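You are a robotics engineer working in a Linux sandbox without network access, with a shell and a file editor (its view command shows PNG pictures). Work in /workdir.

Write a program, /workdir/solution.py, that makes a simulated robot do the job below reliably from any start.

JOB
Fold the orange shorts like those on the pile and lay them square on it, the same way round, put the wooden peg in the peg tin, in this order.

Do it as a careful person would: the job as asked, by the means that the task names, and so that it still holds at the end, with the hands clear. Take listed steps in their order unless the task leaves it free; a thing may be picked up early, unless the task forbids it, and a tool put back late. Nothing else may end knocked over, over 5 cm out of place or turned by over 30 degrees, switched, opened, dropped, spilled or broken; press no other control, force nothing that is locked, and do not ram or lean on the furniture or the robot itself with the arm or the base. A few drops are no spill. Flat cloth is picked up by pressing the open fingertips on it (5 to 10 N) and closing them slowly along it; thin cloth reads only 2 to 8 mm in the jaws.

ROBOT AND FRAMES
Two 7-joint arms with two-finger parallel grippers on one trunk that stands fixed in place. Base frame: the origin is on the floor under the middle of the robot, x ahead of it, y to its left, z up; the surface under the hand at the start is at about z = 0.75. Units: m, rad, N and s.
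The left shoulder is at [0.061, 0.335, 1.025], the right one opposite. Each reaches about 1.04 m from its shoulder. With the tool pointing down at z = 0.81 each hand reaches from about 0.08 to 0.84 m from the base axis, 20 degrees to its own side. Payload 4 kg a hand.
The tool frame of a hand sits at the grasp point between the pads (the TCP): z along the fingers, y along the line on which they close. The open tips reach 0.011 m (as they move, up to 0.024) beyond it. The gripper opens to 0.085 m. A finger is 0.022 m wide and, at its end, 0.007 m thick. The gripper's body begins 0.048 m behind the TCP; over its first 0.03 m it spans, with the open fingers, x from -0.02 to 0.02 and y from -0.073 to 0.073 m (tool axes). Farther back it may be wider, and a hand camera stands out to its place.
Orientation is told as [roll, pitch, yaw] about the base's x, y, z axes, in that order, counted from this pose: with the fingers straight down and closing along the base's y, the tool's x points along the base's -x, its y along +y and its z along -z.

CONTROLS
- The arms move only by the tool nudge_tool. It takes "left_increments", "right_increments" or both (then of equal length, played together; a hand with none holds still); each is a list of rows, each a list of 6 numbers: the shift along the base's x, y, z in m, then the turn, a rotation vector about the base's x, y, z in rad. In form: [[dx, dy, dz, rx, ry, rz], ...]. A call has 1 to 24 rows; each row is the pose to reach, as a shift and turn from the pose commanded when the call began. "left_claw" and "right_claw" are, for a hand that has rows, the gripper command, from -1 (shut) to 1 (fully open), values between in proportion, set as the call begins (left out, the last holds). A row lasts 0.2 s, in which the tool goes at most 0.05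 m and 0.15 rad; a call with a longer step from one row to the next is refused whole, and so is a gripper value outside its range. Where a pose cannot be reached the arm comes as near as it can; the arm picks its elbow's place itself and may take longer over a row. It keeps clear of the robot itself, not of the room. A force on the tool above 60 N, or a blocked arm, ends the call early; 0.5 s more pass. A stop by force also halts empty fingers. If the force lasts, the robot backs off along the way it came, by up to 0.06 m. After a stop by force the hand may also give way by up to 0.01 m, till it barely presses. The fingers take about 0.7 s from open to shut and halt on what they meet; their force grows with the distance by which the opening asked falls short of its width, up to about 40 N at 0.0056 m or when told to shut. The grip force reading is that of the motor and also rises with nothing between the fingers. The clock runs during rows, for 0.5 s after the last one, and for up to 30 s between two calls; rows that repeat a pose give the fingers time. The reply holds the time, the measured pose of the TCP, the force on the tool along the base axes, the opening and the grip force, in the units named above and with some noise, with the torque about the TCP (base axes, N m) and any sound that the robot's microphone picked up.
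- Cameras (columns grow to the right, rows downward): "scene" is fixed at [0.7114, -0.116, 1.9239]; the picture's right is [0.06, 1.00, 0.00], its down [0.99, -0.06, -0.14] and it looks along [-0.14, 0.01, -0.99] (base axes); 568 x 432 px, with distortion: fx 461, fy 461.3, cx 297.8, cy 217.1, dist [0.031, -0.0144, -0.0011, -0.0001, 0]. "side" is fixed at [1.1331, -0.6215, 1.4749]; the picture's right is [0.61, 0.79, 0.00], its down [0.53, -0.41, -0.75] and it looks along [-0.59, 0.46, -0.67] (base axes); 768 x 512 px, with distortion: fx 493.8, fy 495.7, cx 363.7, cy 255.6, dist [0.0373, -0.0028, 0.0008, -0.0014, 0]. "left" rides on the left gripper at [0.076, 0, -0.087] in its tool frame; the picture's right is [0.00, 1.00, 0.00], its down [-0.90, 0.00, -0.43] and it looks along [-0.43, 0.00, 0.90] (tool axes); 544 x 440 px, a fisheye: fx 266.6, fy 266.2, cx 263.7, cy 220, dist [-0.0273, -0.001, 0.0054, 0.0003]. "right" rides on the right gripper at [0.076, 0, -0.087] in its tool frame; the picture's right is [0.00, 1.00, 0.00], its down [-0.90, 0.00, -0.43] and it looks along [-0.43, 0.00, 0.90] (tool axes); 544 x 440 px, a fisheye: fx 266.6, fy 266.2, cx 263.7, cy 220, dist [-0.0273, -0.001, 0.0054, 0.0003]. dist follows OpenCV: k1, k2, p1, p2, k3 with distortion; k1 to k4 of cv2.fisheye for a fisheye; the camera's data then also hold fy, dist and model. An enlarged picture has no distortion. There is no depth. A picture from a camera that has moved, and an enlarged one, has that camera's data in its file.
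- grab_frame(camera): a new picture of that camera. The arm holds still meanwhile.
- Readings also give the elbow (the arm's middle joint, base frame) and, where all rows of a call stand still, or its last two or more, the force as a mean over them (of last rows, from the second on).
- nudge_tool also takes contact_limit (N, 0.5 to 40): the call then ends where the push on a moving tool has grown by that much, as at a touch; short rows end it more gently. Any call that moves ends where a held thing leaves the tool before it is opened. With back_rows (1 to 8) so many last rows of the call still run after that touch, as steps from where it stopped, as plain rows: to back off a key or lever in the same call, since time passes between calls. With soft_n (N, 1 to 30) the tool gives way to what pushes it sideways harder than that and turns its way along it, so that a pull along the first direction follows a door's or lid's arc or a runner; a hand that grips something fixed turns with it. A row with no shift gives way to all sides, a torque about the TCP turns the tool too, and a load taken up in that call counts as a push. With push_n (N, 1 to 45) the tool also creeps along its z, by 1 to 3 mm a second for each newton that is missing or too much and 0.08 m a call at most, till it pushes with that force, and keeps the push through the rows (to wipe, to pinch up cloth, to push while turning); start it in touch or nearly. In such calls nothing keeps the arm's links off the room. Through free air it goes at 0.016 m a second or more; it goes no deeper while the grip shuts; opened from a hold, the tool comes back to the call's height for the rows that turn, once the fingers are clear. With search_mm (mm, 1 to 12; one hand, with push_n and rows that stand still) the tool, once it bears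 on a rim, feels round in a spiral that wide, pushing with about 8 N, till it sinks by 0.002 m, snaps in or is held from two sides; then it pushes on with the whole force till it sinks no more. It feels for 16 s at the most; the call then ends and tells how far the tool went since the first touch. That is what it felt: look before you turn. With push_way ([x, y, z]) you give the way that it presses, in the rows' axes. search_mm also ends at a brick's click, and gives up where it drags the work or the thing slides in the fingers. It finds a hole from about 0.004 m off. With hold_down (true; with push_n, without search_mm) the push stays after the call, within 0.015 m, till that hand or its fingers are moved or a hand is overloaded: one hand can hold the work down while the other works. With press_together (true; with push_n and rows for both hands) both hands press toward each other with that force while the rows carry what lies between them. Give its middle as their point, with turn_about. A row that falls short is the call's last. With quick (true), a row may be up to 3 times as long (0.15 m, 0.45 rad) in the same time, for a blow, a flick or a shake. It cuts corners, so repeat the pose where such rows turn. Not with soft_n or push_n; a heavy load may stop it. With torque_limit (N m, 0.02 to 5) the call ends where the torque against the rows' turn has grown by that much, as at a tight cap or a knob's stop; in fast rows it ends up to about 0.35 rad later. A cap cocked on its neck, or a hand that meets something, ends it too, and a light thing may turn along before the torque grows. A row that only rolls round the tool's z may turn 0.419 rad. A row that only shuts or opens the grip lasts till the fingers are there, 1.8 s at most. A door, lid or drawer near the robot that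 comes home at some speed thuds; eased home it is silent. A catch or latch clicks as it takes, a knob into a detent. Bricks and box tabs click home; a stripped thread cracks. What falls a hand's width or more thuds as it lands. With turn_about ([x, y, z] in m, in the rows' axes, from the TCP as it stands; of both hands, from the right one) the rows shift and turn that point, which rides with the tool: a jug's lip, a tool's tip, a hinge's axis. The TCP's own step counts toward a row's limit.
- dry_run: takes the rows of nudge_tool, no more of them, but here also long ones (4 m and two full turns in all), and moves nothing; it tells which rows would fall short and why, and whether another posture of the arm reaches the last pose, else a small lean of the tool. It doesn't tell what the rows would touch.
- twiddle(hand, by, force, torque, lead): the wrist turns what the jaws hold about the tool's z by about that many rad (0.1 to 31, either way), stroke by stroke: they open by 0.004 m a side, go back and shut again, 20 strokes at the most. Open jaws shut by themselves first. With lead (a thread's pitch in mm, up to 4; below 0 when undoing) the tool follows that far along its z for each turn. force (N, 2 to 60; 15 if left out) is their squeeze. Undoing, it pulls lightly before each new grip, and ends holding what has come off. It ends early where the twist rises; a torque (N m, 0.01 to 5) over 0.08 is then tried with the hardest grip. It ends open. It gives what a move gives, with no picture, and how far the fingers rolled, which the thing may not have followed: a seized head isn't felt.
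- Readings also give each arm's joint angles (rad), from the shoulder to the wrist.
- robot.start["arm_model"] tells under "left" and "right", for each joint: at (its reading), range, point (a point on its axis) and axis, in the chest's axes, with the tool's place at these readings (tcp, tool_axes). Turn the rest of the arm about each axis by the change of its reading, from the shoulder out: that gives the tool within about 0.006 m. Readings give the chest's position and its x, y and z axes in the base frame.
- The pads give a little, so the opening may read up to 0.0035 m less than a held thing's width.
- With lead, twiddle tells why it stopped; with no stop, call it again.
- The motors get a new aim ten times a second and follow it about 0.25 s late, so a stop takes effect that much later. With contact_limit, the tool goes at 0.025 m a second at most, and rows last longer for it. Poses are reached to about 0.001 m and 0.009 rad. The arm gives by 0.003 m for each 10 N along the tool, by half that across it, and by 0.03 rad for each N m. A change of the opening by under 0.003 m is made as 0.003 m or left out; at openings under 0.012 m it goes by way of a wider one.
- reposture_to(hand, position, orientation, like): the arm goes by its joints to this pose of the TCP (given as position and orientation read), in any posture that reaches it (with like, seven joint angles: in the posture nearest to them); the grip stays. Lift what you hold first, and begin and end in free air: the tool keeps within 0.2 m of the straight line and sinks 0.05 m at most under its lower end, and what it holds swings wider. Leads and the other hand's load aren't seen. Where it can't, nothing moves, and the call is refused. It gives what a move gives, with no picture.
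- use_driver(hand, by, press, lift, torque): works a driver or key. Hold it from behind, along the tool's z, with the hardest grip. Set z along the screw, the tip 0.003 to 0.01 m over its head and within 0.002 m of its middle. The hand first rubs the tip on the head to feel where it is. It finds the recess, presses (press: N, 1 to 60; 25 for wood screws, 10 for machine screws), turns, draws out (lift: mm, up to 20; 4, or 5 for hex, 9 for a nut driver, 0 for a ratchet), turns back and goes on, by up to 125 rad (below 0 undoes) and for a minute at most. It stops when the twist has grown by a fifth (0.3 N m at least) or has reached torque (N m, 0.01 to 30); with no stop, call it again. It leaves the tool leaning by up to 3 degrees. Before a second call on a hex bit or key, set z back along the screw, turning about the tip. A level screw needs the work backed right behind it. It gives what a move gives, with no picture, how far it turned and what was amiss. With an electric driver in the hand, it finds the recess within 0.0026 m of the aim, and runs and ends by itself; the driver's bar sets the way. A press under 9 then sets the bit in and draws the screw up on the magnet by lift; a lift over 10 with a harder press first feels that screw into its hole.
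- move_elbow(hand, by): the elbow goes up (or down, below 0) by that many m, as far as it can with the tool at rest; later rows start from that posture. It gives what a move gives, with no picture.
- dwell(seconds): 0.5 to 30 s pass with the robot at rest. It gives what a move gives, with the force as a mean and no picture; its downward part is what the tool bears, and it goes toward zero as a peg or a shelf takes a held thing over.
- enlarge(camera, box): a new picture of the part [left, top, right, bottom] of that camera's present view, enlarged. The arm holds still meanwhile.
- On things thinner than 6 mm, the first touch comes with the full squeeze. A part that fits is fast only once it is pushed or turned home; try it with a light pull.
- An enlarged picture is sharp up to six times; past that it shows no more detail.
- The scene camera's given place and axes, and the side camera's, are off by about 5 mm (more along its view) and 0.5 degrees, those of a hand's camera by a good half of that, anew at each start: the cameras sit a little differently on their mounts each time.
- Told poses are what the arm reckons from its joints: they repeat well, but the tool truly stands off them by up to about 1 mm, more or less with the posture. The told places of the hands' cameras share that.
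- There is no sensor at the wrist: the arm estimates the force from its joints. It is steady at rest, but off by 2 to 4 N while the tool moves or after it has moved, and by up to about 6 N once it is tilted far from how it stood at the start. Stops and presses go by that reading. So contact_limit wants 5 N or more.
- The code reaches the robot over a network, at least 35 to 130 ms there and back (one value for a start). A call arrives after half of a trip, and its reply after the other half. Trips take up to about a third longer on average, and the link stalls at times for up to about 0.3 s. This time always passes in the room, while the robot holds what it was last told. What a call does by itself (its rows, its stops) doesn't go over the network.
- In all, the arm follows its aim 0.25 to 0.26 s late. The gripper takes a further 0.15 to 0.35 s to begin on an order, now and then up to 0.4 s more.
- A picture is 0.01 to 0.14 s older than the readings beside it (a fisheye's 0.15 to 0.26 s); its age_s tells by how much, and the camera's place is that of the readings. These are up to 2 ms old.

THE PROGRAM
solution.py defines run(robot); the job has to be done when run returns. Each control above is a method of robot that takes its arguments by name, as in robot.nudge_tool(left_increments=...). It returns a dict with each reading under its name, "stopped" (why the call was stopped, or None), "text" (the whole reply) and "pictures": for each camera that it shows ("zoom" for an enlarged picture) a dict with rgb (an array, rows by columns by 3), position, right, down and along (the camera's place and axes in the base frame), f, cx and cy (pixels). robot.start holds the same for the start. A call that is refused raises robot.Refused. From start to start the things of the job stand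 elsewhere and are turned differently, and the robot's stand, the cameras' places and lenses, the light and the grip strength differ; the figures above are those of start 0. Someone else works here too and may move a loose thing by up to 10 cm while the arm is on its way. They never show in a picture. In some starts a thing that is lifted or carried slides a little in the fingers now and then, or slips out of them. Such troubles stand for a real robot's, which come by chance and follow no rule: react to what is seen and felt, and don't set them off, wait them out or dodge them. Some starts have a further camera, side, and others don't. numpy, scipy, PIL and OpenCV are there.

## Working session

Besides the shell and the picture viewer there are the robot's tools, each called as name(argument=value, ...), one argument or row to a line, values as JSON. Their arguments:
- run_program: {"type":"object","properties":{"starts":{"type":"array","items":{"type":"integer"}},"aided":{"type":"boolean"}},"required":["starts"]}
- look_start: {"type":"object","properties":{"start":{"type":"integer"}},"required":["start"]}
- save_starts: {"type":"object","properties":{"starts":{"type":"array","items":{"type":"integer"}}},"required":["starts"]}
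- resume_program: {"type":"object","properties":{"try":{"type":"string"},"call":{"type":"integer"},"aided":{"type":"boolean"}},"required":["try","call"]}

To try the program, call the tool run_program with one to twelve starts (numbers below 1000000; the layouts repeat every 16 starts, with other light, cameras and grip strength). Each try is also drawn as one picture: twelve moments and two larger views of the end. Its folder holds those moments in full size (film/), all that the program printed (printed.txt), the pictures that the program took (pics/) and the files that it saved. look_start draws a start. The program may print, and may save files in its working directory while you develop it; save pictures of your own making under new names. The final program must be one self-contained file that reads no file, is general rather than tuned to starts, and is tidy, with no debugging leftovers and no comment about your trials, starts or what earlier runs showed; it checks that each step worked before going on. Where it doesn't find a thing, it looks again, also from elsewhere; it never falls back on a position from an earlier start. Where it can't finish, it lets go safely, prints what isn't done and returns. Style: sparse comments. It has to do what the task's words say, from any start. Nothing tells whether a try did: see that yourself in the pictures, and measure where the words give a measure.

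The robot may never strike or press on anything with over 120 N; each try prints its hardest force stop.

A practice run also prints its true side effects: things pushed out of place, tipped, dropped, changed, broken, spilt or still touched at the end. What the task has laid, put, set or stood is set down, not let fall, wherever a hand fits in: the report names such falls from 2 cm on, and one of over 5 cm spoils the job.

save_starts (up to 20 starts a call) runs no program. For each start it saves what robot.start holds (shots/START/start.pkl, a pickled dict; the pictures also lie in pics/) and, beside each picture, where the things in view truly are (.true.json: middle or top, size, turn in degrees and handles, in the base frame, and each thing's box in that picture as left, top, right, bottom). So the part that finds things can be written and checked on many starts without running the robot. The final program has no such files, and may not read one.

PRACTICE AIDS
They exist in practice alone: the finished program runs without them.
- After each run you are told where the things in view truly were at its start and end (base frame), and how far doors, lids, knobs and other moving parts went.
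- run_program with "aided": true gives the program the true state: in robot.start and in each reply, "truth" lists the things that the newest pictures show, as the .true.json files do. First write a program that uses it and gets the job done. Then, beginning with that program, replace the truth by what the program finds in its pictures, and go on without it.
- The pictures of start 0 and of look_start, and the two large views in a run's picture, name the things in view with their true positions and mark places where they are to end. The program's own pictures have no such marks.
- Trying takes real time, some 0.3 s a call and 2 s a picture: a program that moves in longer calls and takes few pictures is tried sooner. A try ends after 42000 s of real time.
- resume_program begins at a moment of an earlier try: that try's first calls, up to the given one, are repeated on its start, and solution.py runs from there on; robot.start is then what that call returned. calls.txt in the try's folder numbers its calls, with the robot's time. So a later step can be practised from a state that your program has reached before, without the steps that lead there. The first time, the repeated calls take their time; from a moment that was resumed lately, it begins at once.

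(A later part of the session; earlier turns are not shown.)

View /tmp/s.png

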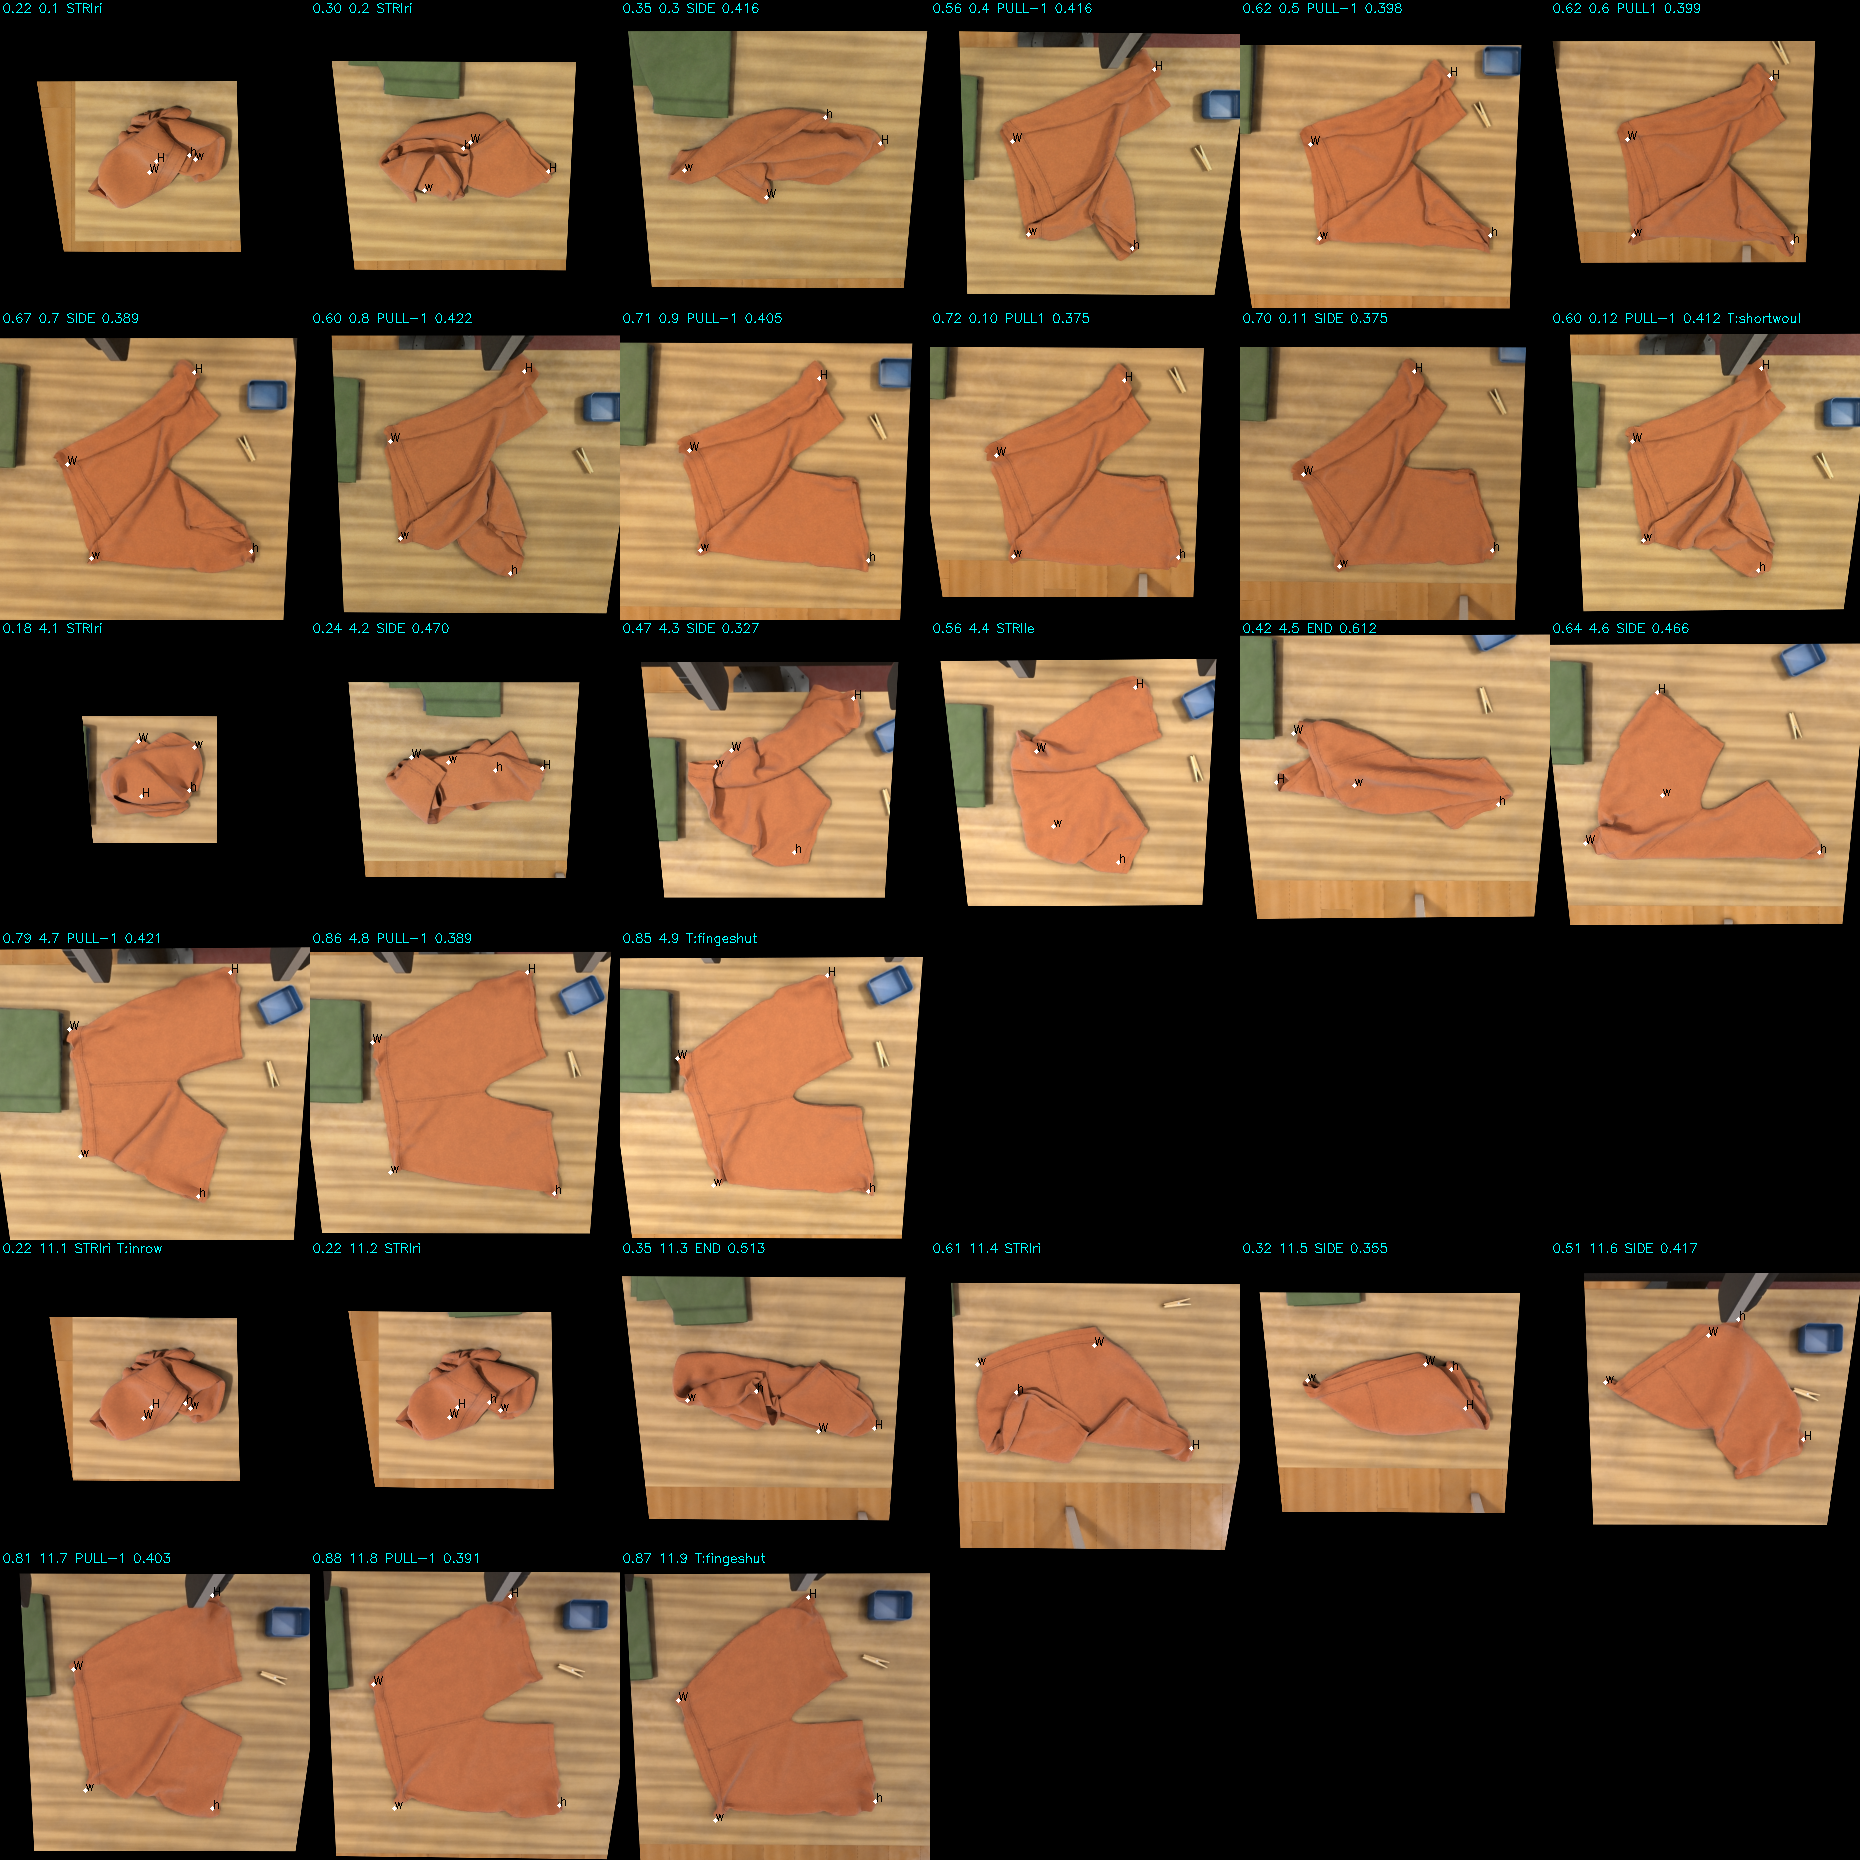

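```bash
cd /workdir; python3 dev/looks.py 245 8 3 10 009_start1 009_start2 009_start3 009_start6 009_start7 009_start8 009_start9 009_start10 009_start13; cp /tmp/s.png /tmp/s1.png; grep -A14 'LOOK 9' runs/009_start4/log.txt | cut -c1-200;  grep -A14 'LOOK 9' runs/009_start11/log.txt | cut -c1-200; grep -h -B2 TROUBLE runs/009_*/log.txt | cut -c1-260 | grep -v '^--' | grep -v -e 'lie flat' | grep -B1 TROUBLE | head -50
```

```text
LOOK 9 area 0.205 ([[0.356, 0.285, 0.761], [0.943, 0.397, 0.757], [0.925, -0.024, 0.759], [0.583, -0.121, 0.773]], [0.748, -0.085, 0.751], 0.85, 0.781)
KNOWN pull {'H0': [0.36, 0.3], 'H1': [0.95, 0.4], 'W0': [0.92, -0.02], 'W1': [0.58, -0.12]}
WHOLE [ 0.754 -0.073  1.855] 0.43 NEAR [ 0.763 -0.073  1.855] 0.27
STRAYS 0.052 0.019
  n17  12s t282.1 l 0.914 0.421 0.790 w45.1 F1 r 0.903 0.002 0.791 w44.8 F1
  n1 c 11s t283.4 l 0.913 0.421 0.777 w45.5 F4 r 0.904 0.002 0.776 w45.1 F6
  n2 p 10s t284.4 l 0.915 0.403 0.776 w45.5 F6 r 0.904 0.023 0.776 w45.1 F4
  n2 p 29s t287.0 l 0.915 0.399 0.778 w0.0 F7 r 0.906 0.026 0.778 w6.3 F7
TROUBLE the fingers shut on nothing
  n4  24s t289.2 l 0.913 0.400 0.941 w44.4 F1 r 0.906 0.026 0.778 w6.3 F8
  n1  25s t291.8 l 0.913 0.400 0.943 w44.4 F2 r 0.906 0.026 0.777 w45.1 F2
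  n5  8s t293.6 l 0.885 0.392 1.043 w44.4 F1 r 0.872 0.014 0.865 w45.1 F1
  n17  4s t298.4 l 0.432 0.437 1.050 w44.4 F1 r 0.381 -0.499 1.150 w45.1 F1
TIN [0.389 0.444] 0.101 0.076 117
PEG [0.568 0.427] 18 [45, 4]
LOOK 9 area 0.209 ([[0.33, 0.068, 0.761], [0.883, 0.249, 0.752], [0.935, -0.186, 0.755], [0.608, -0.284, 0.756]], [0.768, -0.245, 0.753], 0.87, 0.78)
KNOWN pull {'H0': [0.32, 0.07], 'H1': [0.91, 0.24], 'W0': [0.92, -0.19], 'W1': [0.6, -0.3]}
WHOLE [ 0.761 -0.248  1.925] 0.44 NEAR [ 0.771 -0.238  1.971] 0.21
STRAYS 0.043 0.004
  n16  17s t252.4 l 0.883 0.261 0.791 w34.4 F3 r 0.907 -0.166 0.791 w34.4 F1
  n1 c 22s t253.9 l 0.885 0.261 0.777 w34.4 F4 r 0.910 -0.167 0.778 w34.4 F1 stopped in row 1 (left hand): the force on the tool changed by as much as was asked; the commanded pose now lies on the row
  n2 p 15s t254.9 l 0.888 0.245 0.776 w34.4 F6 r 0.909 -0.151 0.777 w34.4 F3
  n2 p 88s t260.7 l 0.888 0.244 0.778 w0.0 F8 r 0.912 -0.149 0.778 w8.0 F6
TROUBLE the fingers shut on nothing
  n4  21s t262.2 l 0.887 0.246 0.944 w45.6 F4 r 0.912 -0.149 0.778 w8.0 F7
  n1  28s t264.4 l 0.887 0.246 0.944 w45.6 F4 r 0.912 -0.149 0.779 w44.8 F0
  n5  11s t266.2 l 0.862 0.239 1.046 w45.6 F3 r 0.886 -0.159 0.875 w44.8 F1
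  n15  3s t269.8 l 0.391 0.265 1.050 w45.6 F3 r 0.380 -0.499 1.151 w44.8 F2
TIN [0.358 0.28 ] 0.102 0.079 89
PEG [0.502 0.249] 69 [35]
  n5 c 30s t191.0 l 0.817 0.177 0.875 w0.0 F2 r 0.838 -0.158 0.874 w3.2 F2 stopped in row 3 (left hand): the held thing left the tool; the commanded pose is now the measured one
TROUBLE stopped in row 3 (left hand): the held thing left the tool; the commanded pose is now the measured one
--
STRAYS 0.059 0.017
TROUBLE the far corners are out of reach
--
  n24  28s t39.0 l 0.380 0.500 1.149 w85.2 F1 r 0.809 -0.355 0.900 w0.0 F2 stopped in row 4 (right hand): the held thing left the tool; the commanded pose is now the measured one
TROUBLE stopped in row 4 (right hand): the held thing left the tool; the commanded pose is now the measured one
--
  n2 p 88s t260.7 l 0.888 0.244 0.778 w0.0 F8 r 0.912 -0.149 0.778 w8.0 F6
TROUBLE the fingers shut on nothing
--
  n13  69s t40.3 l 0.380 0.500 1.151 w85.1 F1 r 0.680 0.134 1.496 w0.0 F3 stopped in row 11 (right hand): the held thing left the tool; the commanded pose is now the measured one
TROUBLE stopped in row 11 (right hand): the held thing left the tool; the commanded pose is now the measured one
--
  n10 c 30s t137.1 l 0.678 0.313 1.295 w4.0 F0 r 0.680 -0.074 1.294 w0.4 F3 stopped in row 2 (right hand): the force on the tool changed by as much as was asked; the commanded pose now lies on the row's line, as far along as t
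TROUBLE the cloth slipped out
--
  n2 p 29s t287.0 l 0.915 0.399 0.778 w0.0 F7 r 0.906 0.026 0.778 w6.3 F7
TROUBLE the fingers shut on nothing
--
  n22  39s t35.3 l 0.379 0.499 1.150 w85.2 F1 r 0.494 -0.117 0.953 w0.0 F1 stopped in row 5 (right hand): the held thing left the tool; the commanded pose is now the measured one
TROUBLE stopped in row 5 (right hand): the held thing left the tool; the commanded pose is now the measured one
--
  n22  20s t38.2 l 0.380 0.499 1.150 w85.1 F1 r 0.731 0.126 1.395 w0.3 F3 stopped in row 4 (right hand): the held thing left the tool; the commanded pose is now the measured one
TROUBLE stopped in row 4 (right hand): the held thing left the tool; the commanded pose is now the measured one
--
  n5  31s t128.0 l 1.077 0.255 0.796 w44.8 F3 r 0.960 -0.125 0.787 w45.1 F3 left hand out of reach, approached as far as the arm can: row 1 (row 1: joint 4 at its end (1 is at the shoulder); short by 0.013 m and 0.035 rad)
TROUBLE a hand fell short
```

View /tmp/s1.png

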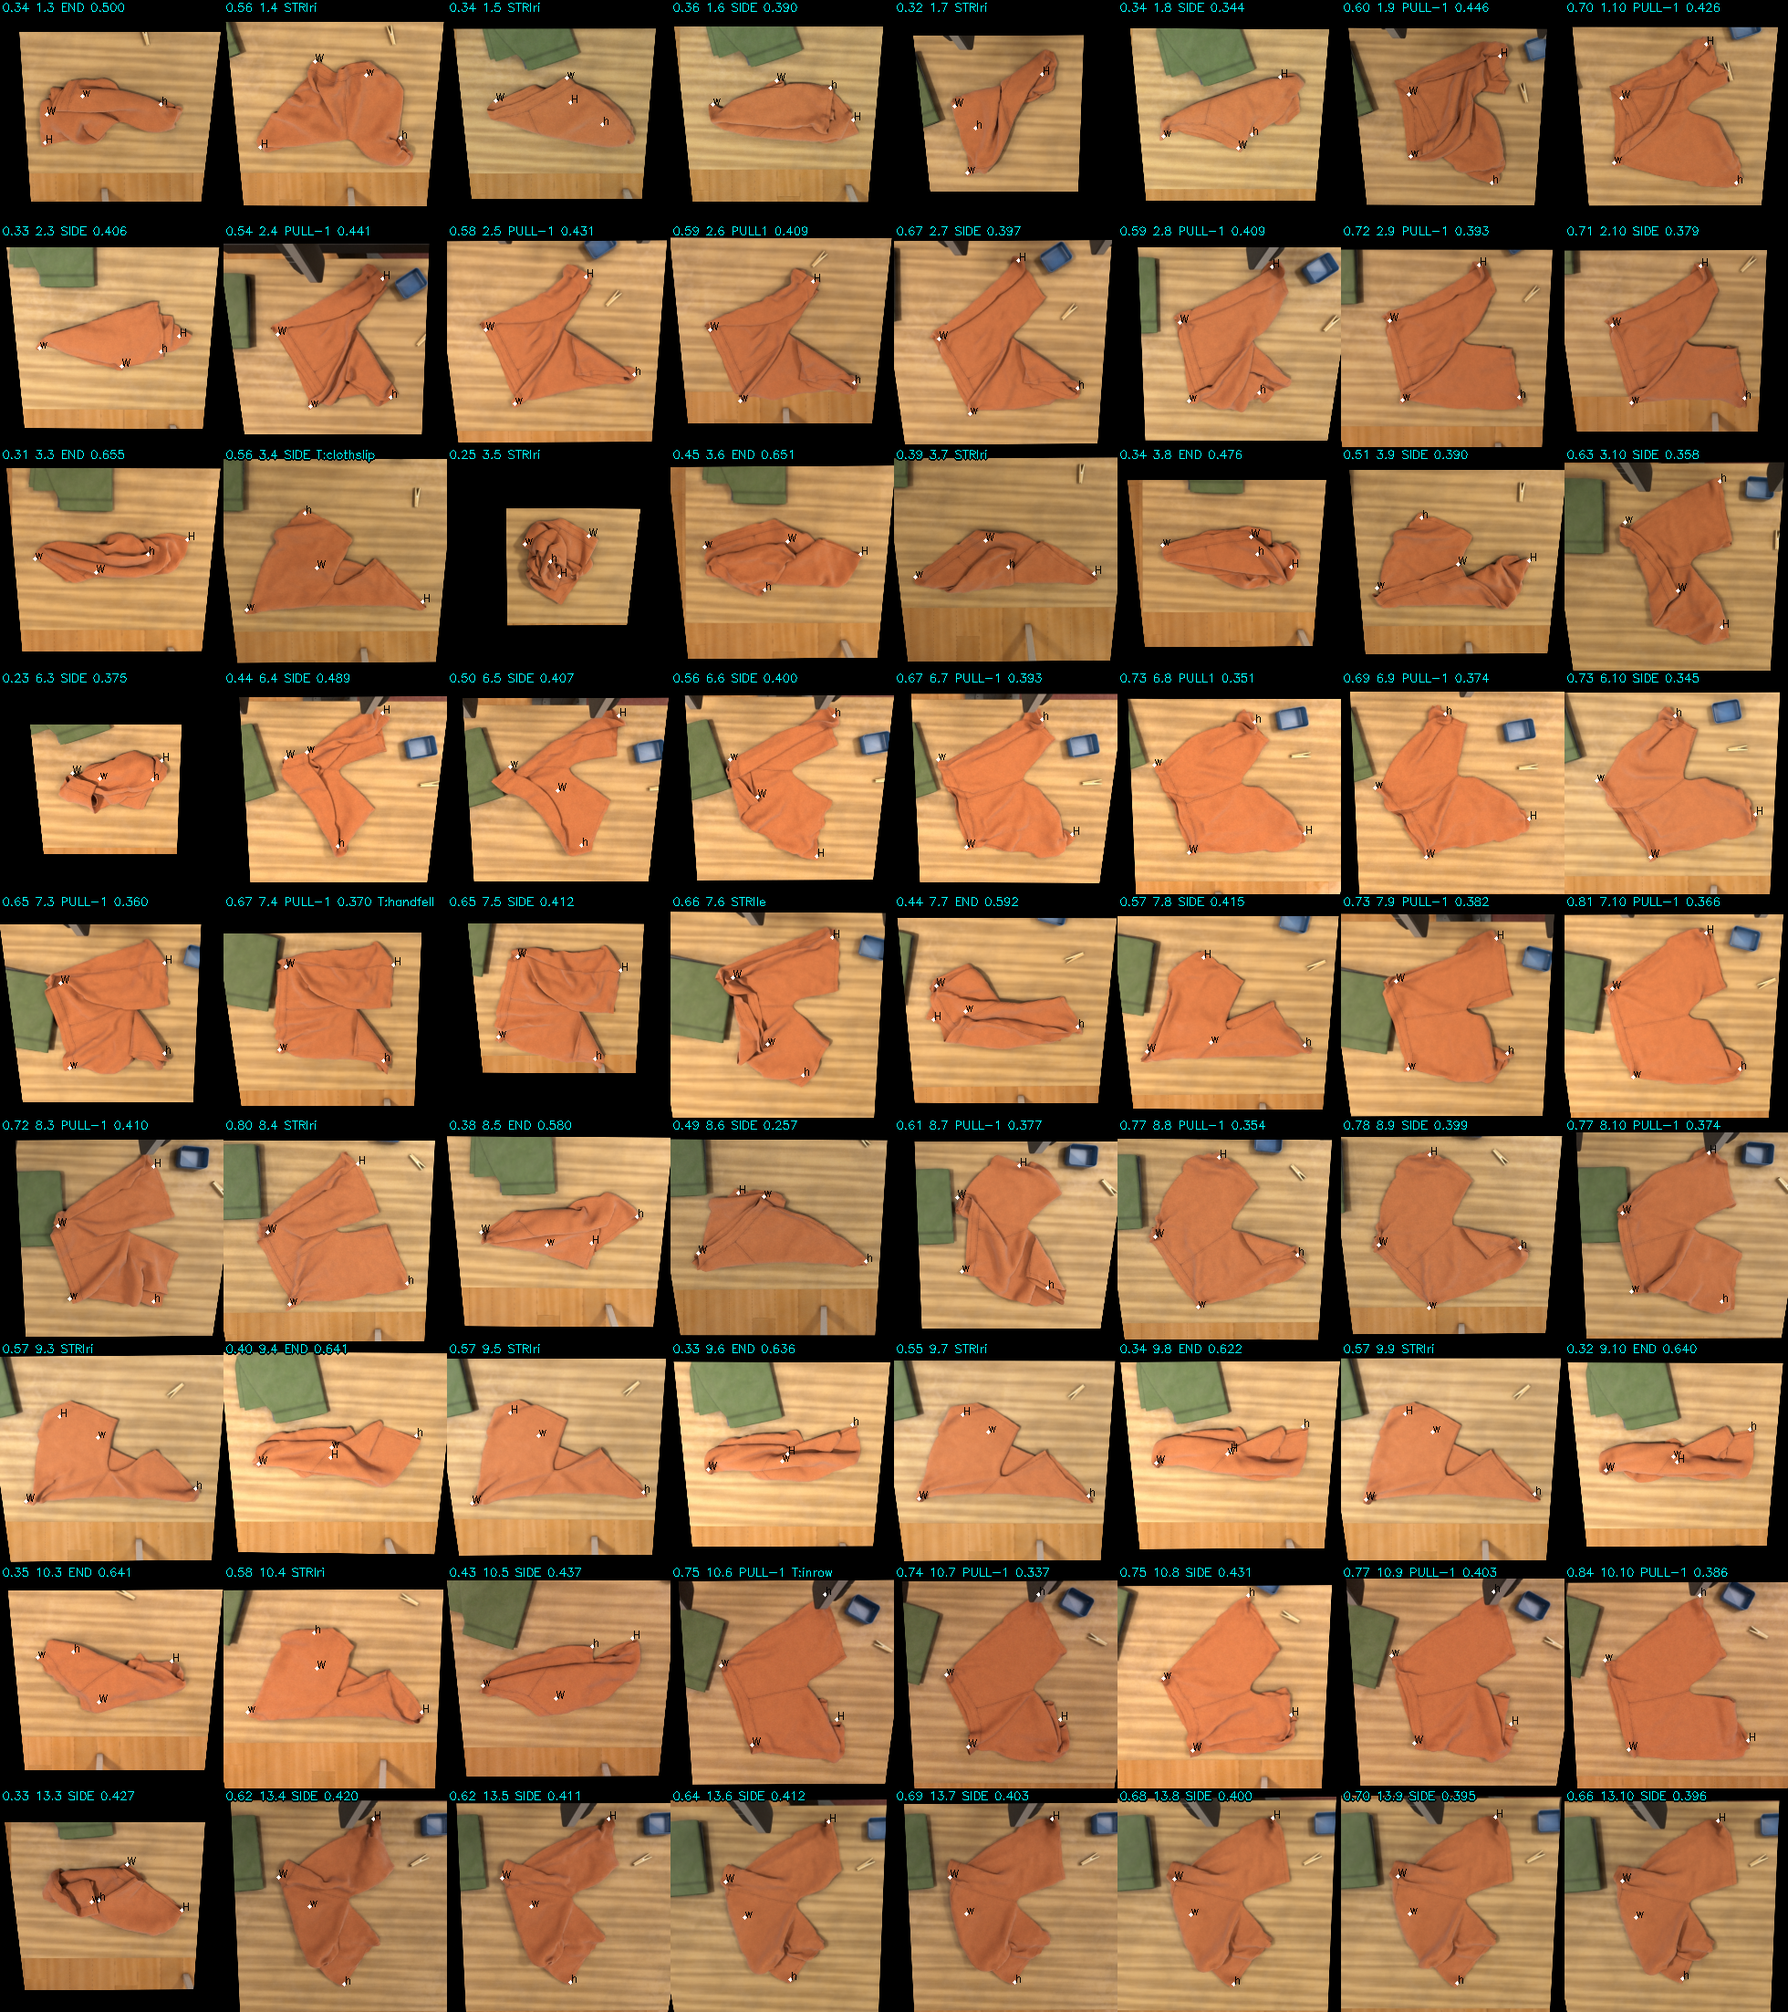

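```bash
cd /workdir; ls; ls runs; wc -l dev/parts/*.py; cat dev/parts/a_geom.py
```

```text
dev
pics
runs
shots
solution.py
start0
002_start9
003_start0
004_start0
005_start6
006_start2
006_start4
006_start9
007_start0
007_start1
007_start10
007_start13
007_start14
007_start3
007_start4
007_start7
008_start1
008_start10
008_start11
008_start5
008_start6
008_start7
008_start8
008_start9
009_start0
009_start1
009_start10
009_start11
009_start13
009_start2
009_start3
009_start4
009_start6
009_start7
009_start8
009_start9
  188 dev/parts/a_geom.py
  200 dev/parts/b_see.py
  103 dev/parts/c_rig.py
  483 dev/parts/d_job.py
    8 dev/parts/x_dev.py
  982 total
"""Spread the orange shorts, fold them like those on the pile, lay them on it, and put the peg in the tin."""
import time  #D
import pickle  #D
import cv2
import numpy as np
from scipy.ndimage import map_coordinates
from scipy.spatial.transform import Rotation

PI = np.pi
HANDS = ("left", "right")
SIDE = {"left": 1.0, "right": -1.0}
OTHER = {"left": "right", "right": "left"}
DOWN = np.diag([-1.0, 1.0, -1.0])
UP = np.array([0.0, 0.0, 1.0])
TABLE = 0.75
UPPER, FORE, PALM = 0.4207, 0.3144, 0.3095
LIMIT = np.array([3.054, 2.199, 3.054, 2.53, 3.054, 2.042, 3.054])
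SHOULDER = {h: np.array([0.06, 0.33 * SIDE[h], 1.025]) for h in HANDS}

# The flat shorts: u runs from the waistband to the hems, v across; one half is waist, hip, hem, inseam, crotch.
HALF = np.array([[0, 0], [0, 0.187], [0.05, 0.192], [0.15, 0.243], [0.27, 0.28], [0.46, 0.315], [0.47, 0.05], [0.275, 0]])
WHOLE = np.vstack([HALF[1:], HALF[-2:0:-1] * [1, -1]])
WAIST, HEM, INSEAM = HALF[1], HALF[5], HALF[6]
CROSS_FOLD = 0.272
# Folded shorts: origin where the two folds meet, first axis along the lengthwise fold to the waistband.
FOLDED = np.array([[0.003, 0], [0.268, 0], [0.263, -0.188], [0.225, -0.191], [0.195, -0.21], [0.193, -0.283],
                   [0.181, -0.298], [0.03, -0.282], [-0.003, -0.265]])
PILE_TOP = TABLE + 0.032

RES = 0.0025
ORIGIN = np.array([0.18, -0.9])
GRID = ORIGIN + RES * np.stack(np.meshgrid(np.arange(372), np.arange(720), indexing="ij"), -1)


class Trouble(Exception):
    """A step did not go as planned."""


def log(*a):  #D
    with open("log.txt", "a") as f:  #D
        print(*a, file=f)  #D
#D
#D
def rotv(v):
    return Rotation.from_rotvec(v).as_matrix()


def turn_between(a, b):
    return Rotation.from_matrix(b @ a.T).as_rotvec()


def norm(v):
    return float(np.linalg.norm(v))


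def unit(v):
    return np.asarray(v, float) / max(norm(v), 1e-9)


def wrap(a):
    return (a + PI) % (2 * PI) - PI


def heading(v):
    return float(np.arctan2(v[1], v[0]))


def way(a):
    return np.array([np.cos(a), np.sin(a)])


def at(p, z):
    return np.array([p[0], p[1], z])


def place(pose, pts):
    """Points given in the frame pose = (x, y, angle), in the base frame."""
    c, s = way(pose[2])
    return np.asarray(pts, float) @ np.array([[c, s], [-s, c]]) + pose[:2]


def along(line, step=0.015, closed=False):
    line = np.vstack([line, line[:1]]) if closed else np.asarray(line)
    s = np.r_[0, np.cumsum(np.linalg.norm(np.diff(line, axis=0), axis=1))]
    t = np.linspace(0, s[-1], int(s[-1] / step) + 2)
    return np.stack([np.interp(t, s, c) for c in line.T], 1)


def frame(q):
    """Axes of a tool at the pose q = (x, y, z, yaw, lean toward x, lean toward y)."""
    return rotv([q[5], -q[4], 0]) @ rotv([0, 0, q[3]]) @ DOWN


def pose(p, z, yaw=PI, lean=(0, 0)):
    return np.r_[p[0], p[1], z, yaw, lean]


def raised(q, dz):
    return q + [0, 0, dz, 0, 0, 0]


def shifted(q, xy):
    return q + np.r_[xy[:2], 0, 0, 0, 0]


def natural_yaw(hand, p):
    return PI + heading(np.asarray(p)[:2] - SHOULDER[hand][:2])


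def tip_length(gap):
    return float(np.sqrt(0.0572 ** 2 - (gap / 2 - 0.006) ** 2) - 0.0329)


def zyz(m):
    return (np.arctan2(m[:, 1, 2], m[:, 0, 2]), np.arccos(np.clip(m[:, 2, 2], -1, 1)),
            np.arctan2(m[:, 2, 1], -m[:, 2, 0]))


def wrist(q):
    return q[:3] - PALM * frame(q)[:, 2]


def posture(hand, goal):
    """Room left to the joint limits, joint angles and elbow of an arm whose tool is at goal."""
    s, r = SIDE[hand], frame(goal)
    w = wrist(goal) - SHOULDER[hand]
    slack = (UPPER + FORE - 0.008 - norm(w)) * 8
    d = np.clip(norm(w), 0.12, UPPER + FORE - 0.002)
    u = unit(w)
    q4 = np.arccos((d * d - UPPER ** 2 - FORE ** 2) / (2 * UPPER * FORE))
    a = np.arccos((d * d + UPPER ** 2 - FORE ** 2) / (2 * UPPER * d))
    up = unit(np.array([-0.3, 0, 1]) - u * (u @ [-0.3, 0, 1]))
    psi = np.linspace(-1.2, 1.2, 25)
    e = np.cos(psi)[:, None] * up + np.sin(psi)[:, None] * np.cross(u, up)
    z = np.cos(a) * u + np.sin(a) * e
    y = np.cross(e, u)
    upper = np.stack([np.cross(y, z), y, z], 2)
    a1, q2, a3 = zyz(upper)
    a5, q6, a7 = zyz((upper @ rotv([0, q4, 0])).transpose(0, 2, 1) @ r @ np.diag([-1.0, -1, 1]))
    q = np.stack([-s * a1, q2, s * a3, q4 + 0 * q2, s * a5, q6, s * a7], 1)
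    flip = q.copy()
    flip[:, 4], flip[:, 5], flip[:, 6] = wrap(q[:, 4] + PI), -q6, wrap(q[:, 6] + PI)
    q = np.where((np.abs(q[:, 4]) > 2.2)[:, None], flip, q)
    room = np.minimum((LIMIT - np.abs(q)).min(1), slack)
    k = np.argmax(np.minimum(room, 0.4) - 0.1 * psi ** 2)
    return room[k], q[k], SHOULDER[hand] + UPPER * z[k]


def room_at(hand, q):
    beyond = norm(wrist(q) - SHOULDER[hand]) - UPPER - FORE
    return -0.064 - 8 * beyond if beyond > 0 else posture(hand, q)[0]


def ease(hand, q):
    """q, leant toward or away from the shoulder by as little as makes it reachable."""
    out = q[:2] - SHOULDER[hand][:2]
    leans = np.arange(0, 1.6, 0.06) if norm(out) > 0.32 or q[2] > 1.1 else -np.arange(0, 0.5, 0.04)
    best = None
    for a in leans:
        leant = q + np.r_[0, 0, 0, 0, a * unit(out)]
        room = room_at(hand, leant)
        if room >= 0.09:
            return leant
        if best is None or room > best[0]:
            best = room, leant
    return best[1]


def arm_gap(poses):
    """Least distance between the middle lines of the two arms."""
    a, b = (along([SHOULDER[h], posture(h, q)[2], wrist(q), q[:3]], 0.03) for h, q in poses.items())
    return np.linalg.norm(a[:, None] - b, axis=2).min()


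def touching(p, z, yaw, lean, gap):
    """The pose whose fingertips, level and gap apart, touch the height z around p."""
    reach, side = tip_length(gap), np.sign(lean)
    back = reach * np.sin(lean) - 0.005 * side * min(1.0, abs(lean) / 0.3)
    return pose(p - back * way(yaw), z + reach * np.cos(lean) + 0.011 * abs(np.sin(lean)), yaw, lean * way(yaw))


def least_lean(hand, p, z, yaw, gap, most=0.7):
    side = np.sign(way(yaw) @ (p - SHOULDER[hand][:2]))
    for lean in np.arange(0, most + 0.01, 0.05):
        q = touching(p, z, yaw, side * lean, gap)
        if room_at(hand, raised(q, 0.04)) > 0.09 and room_at(hand, q) > 0.09:
            return q
    return None
```

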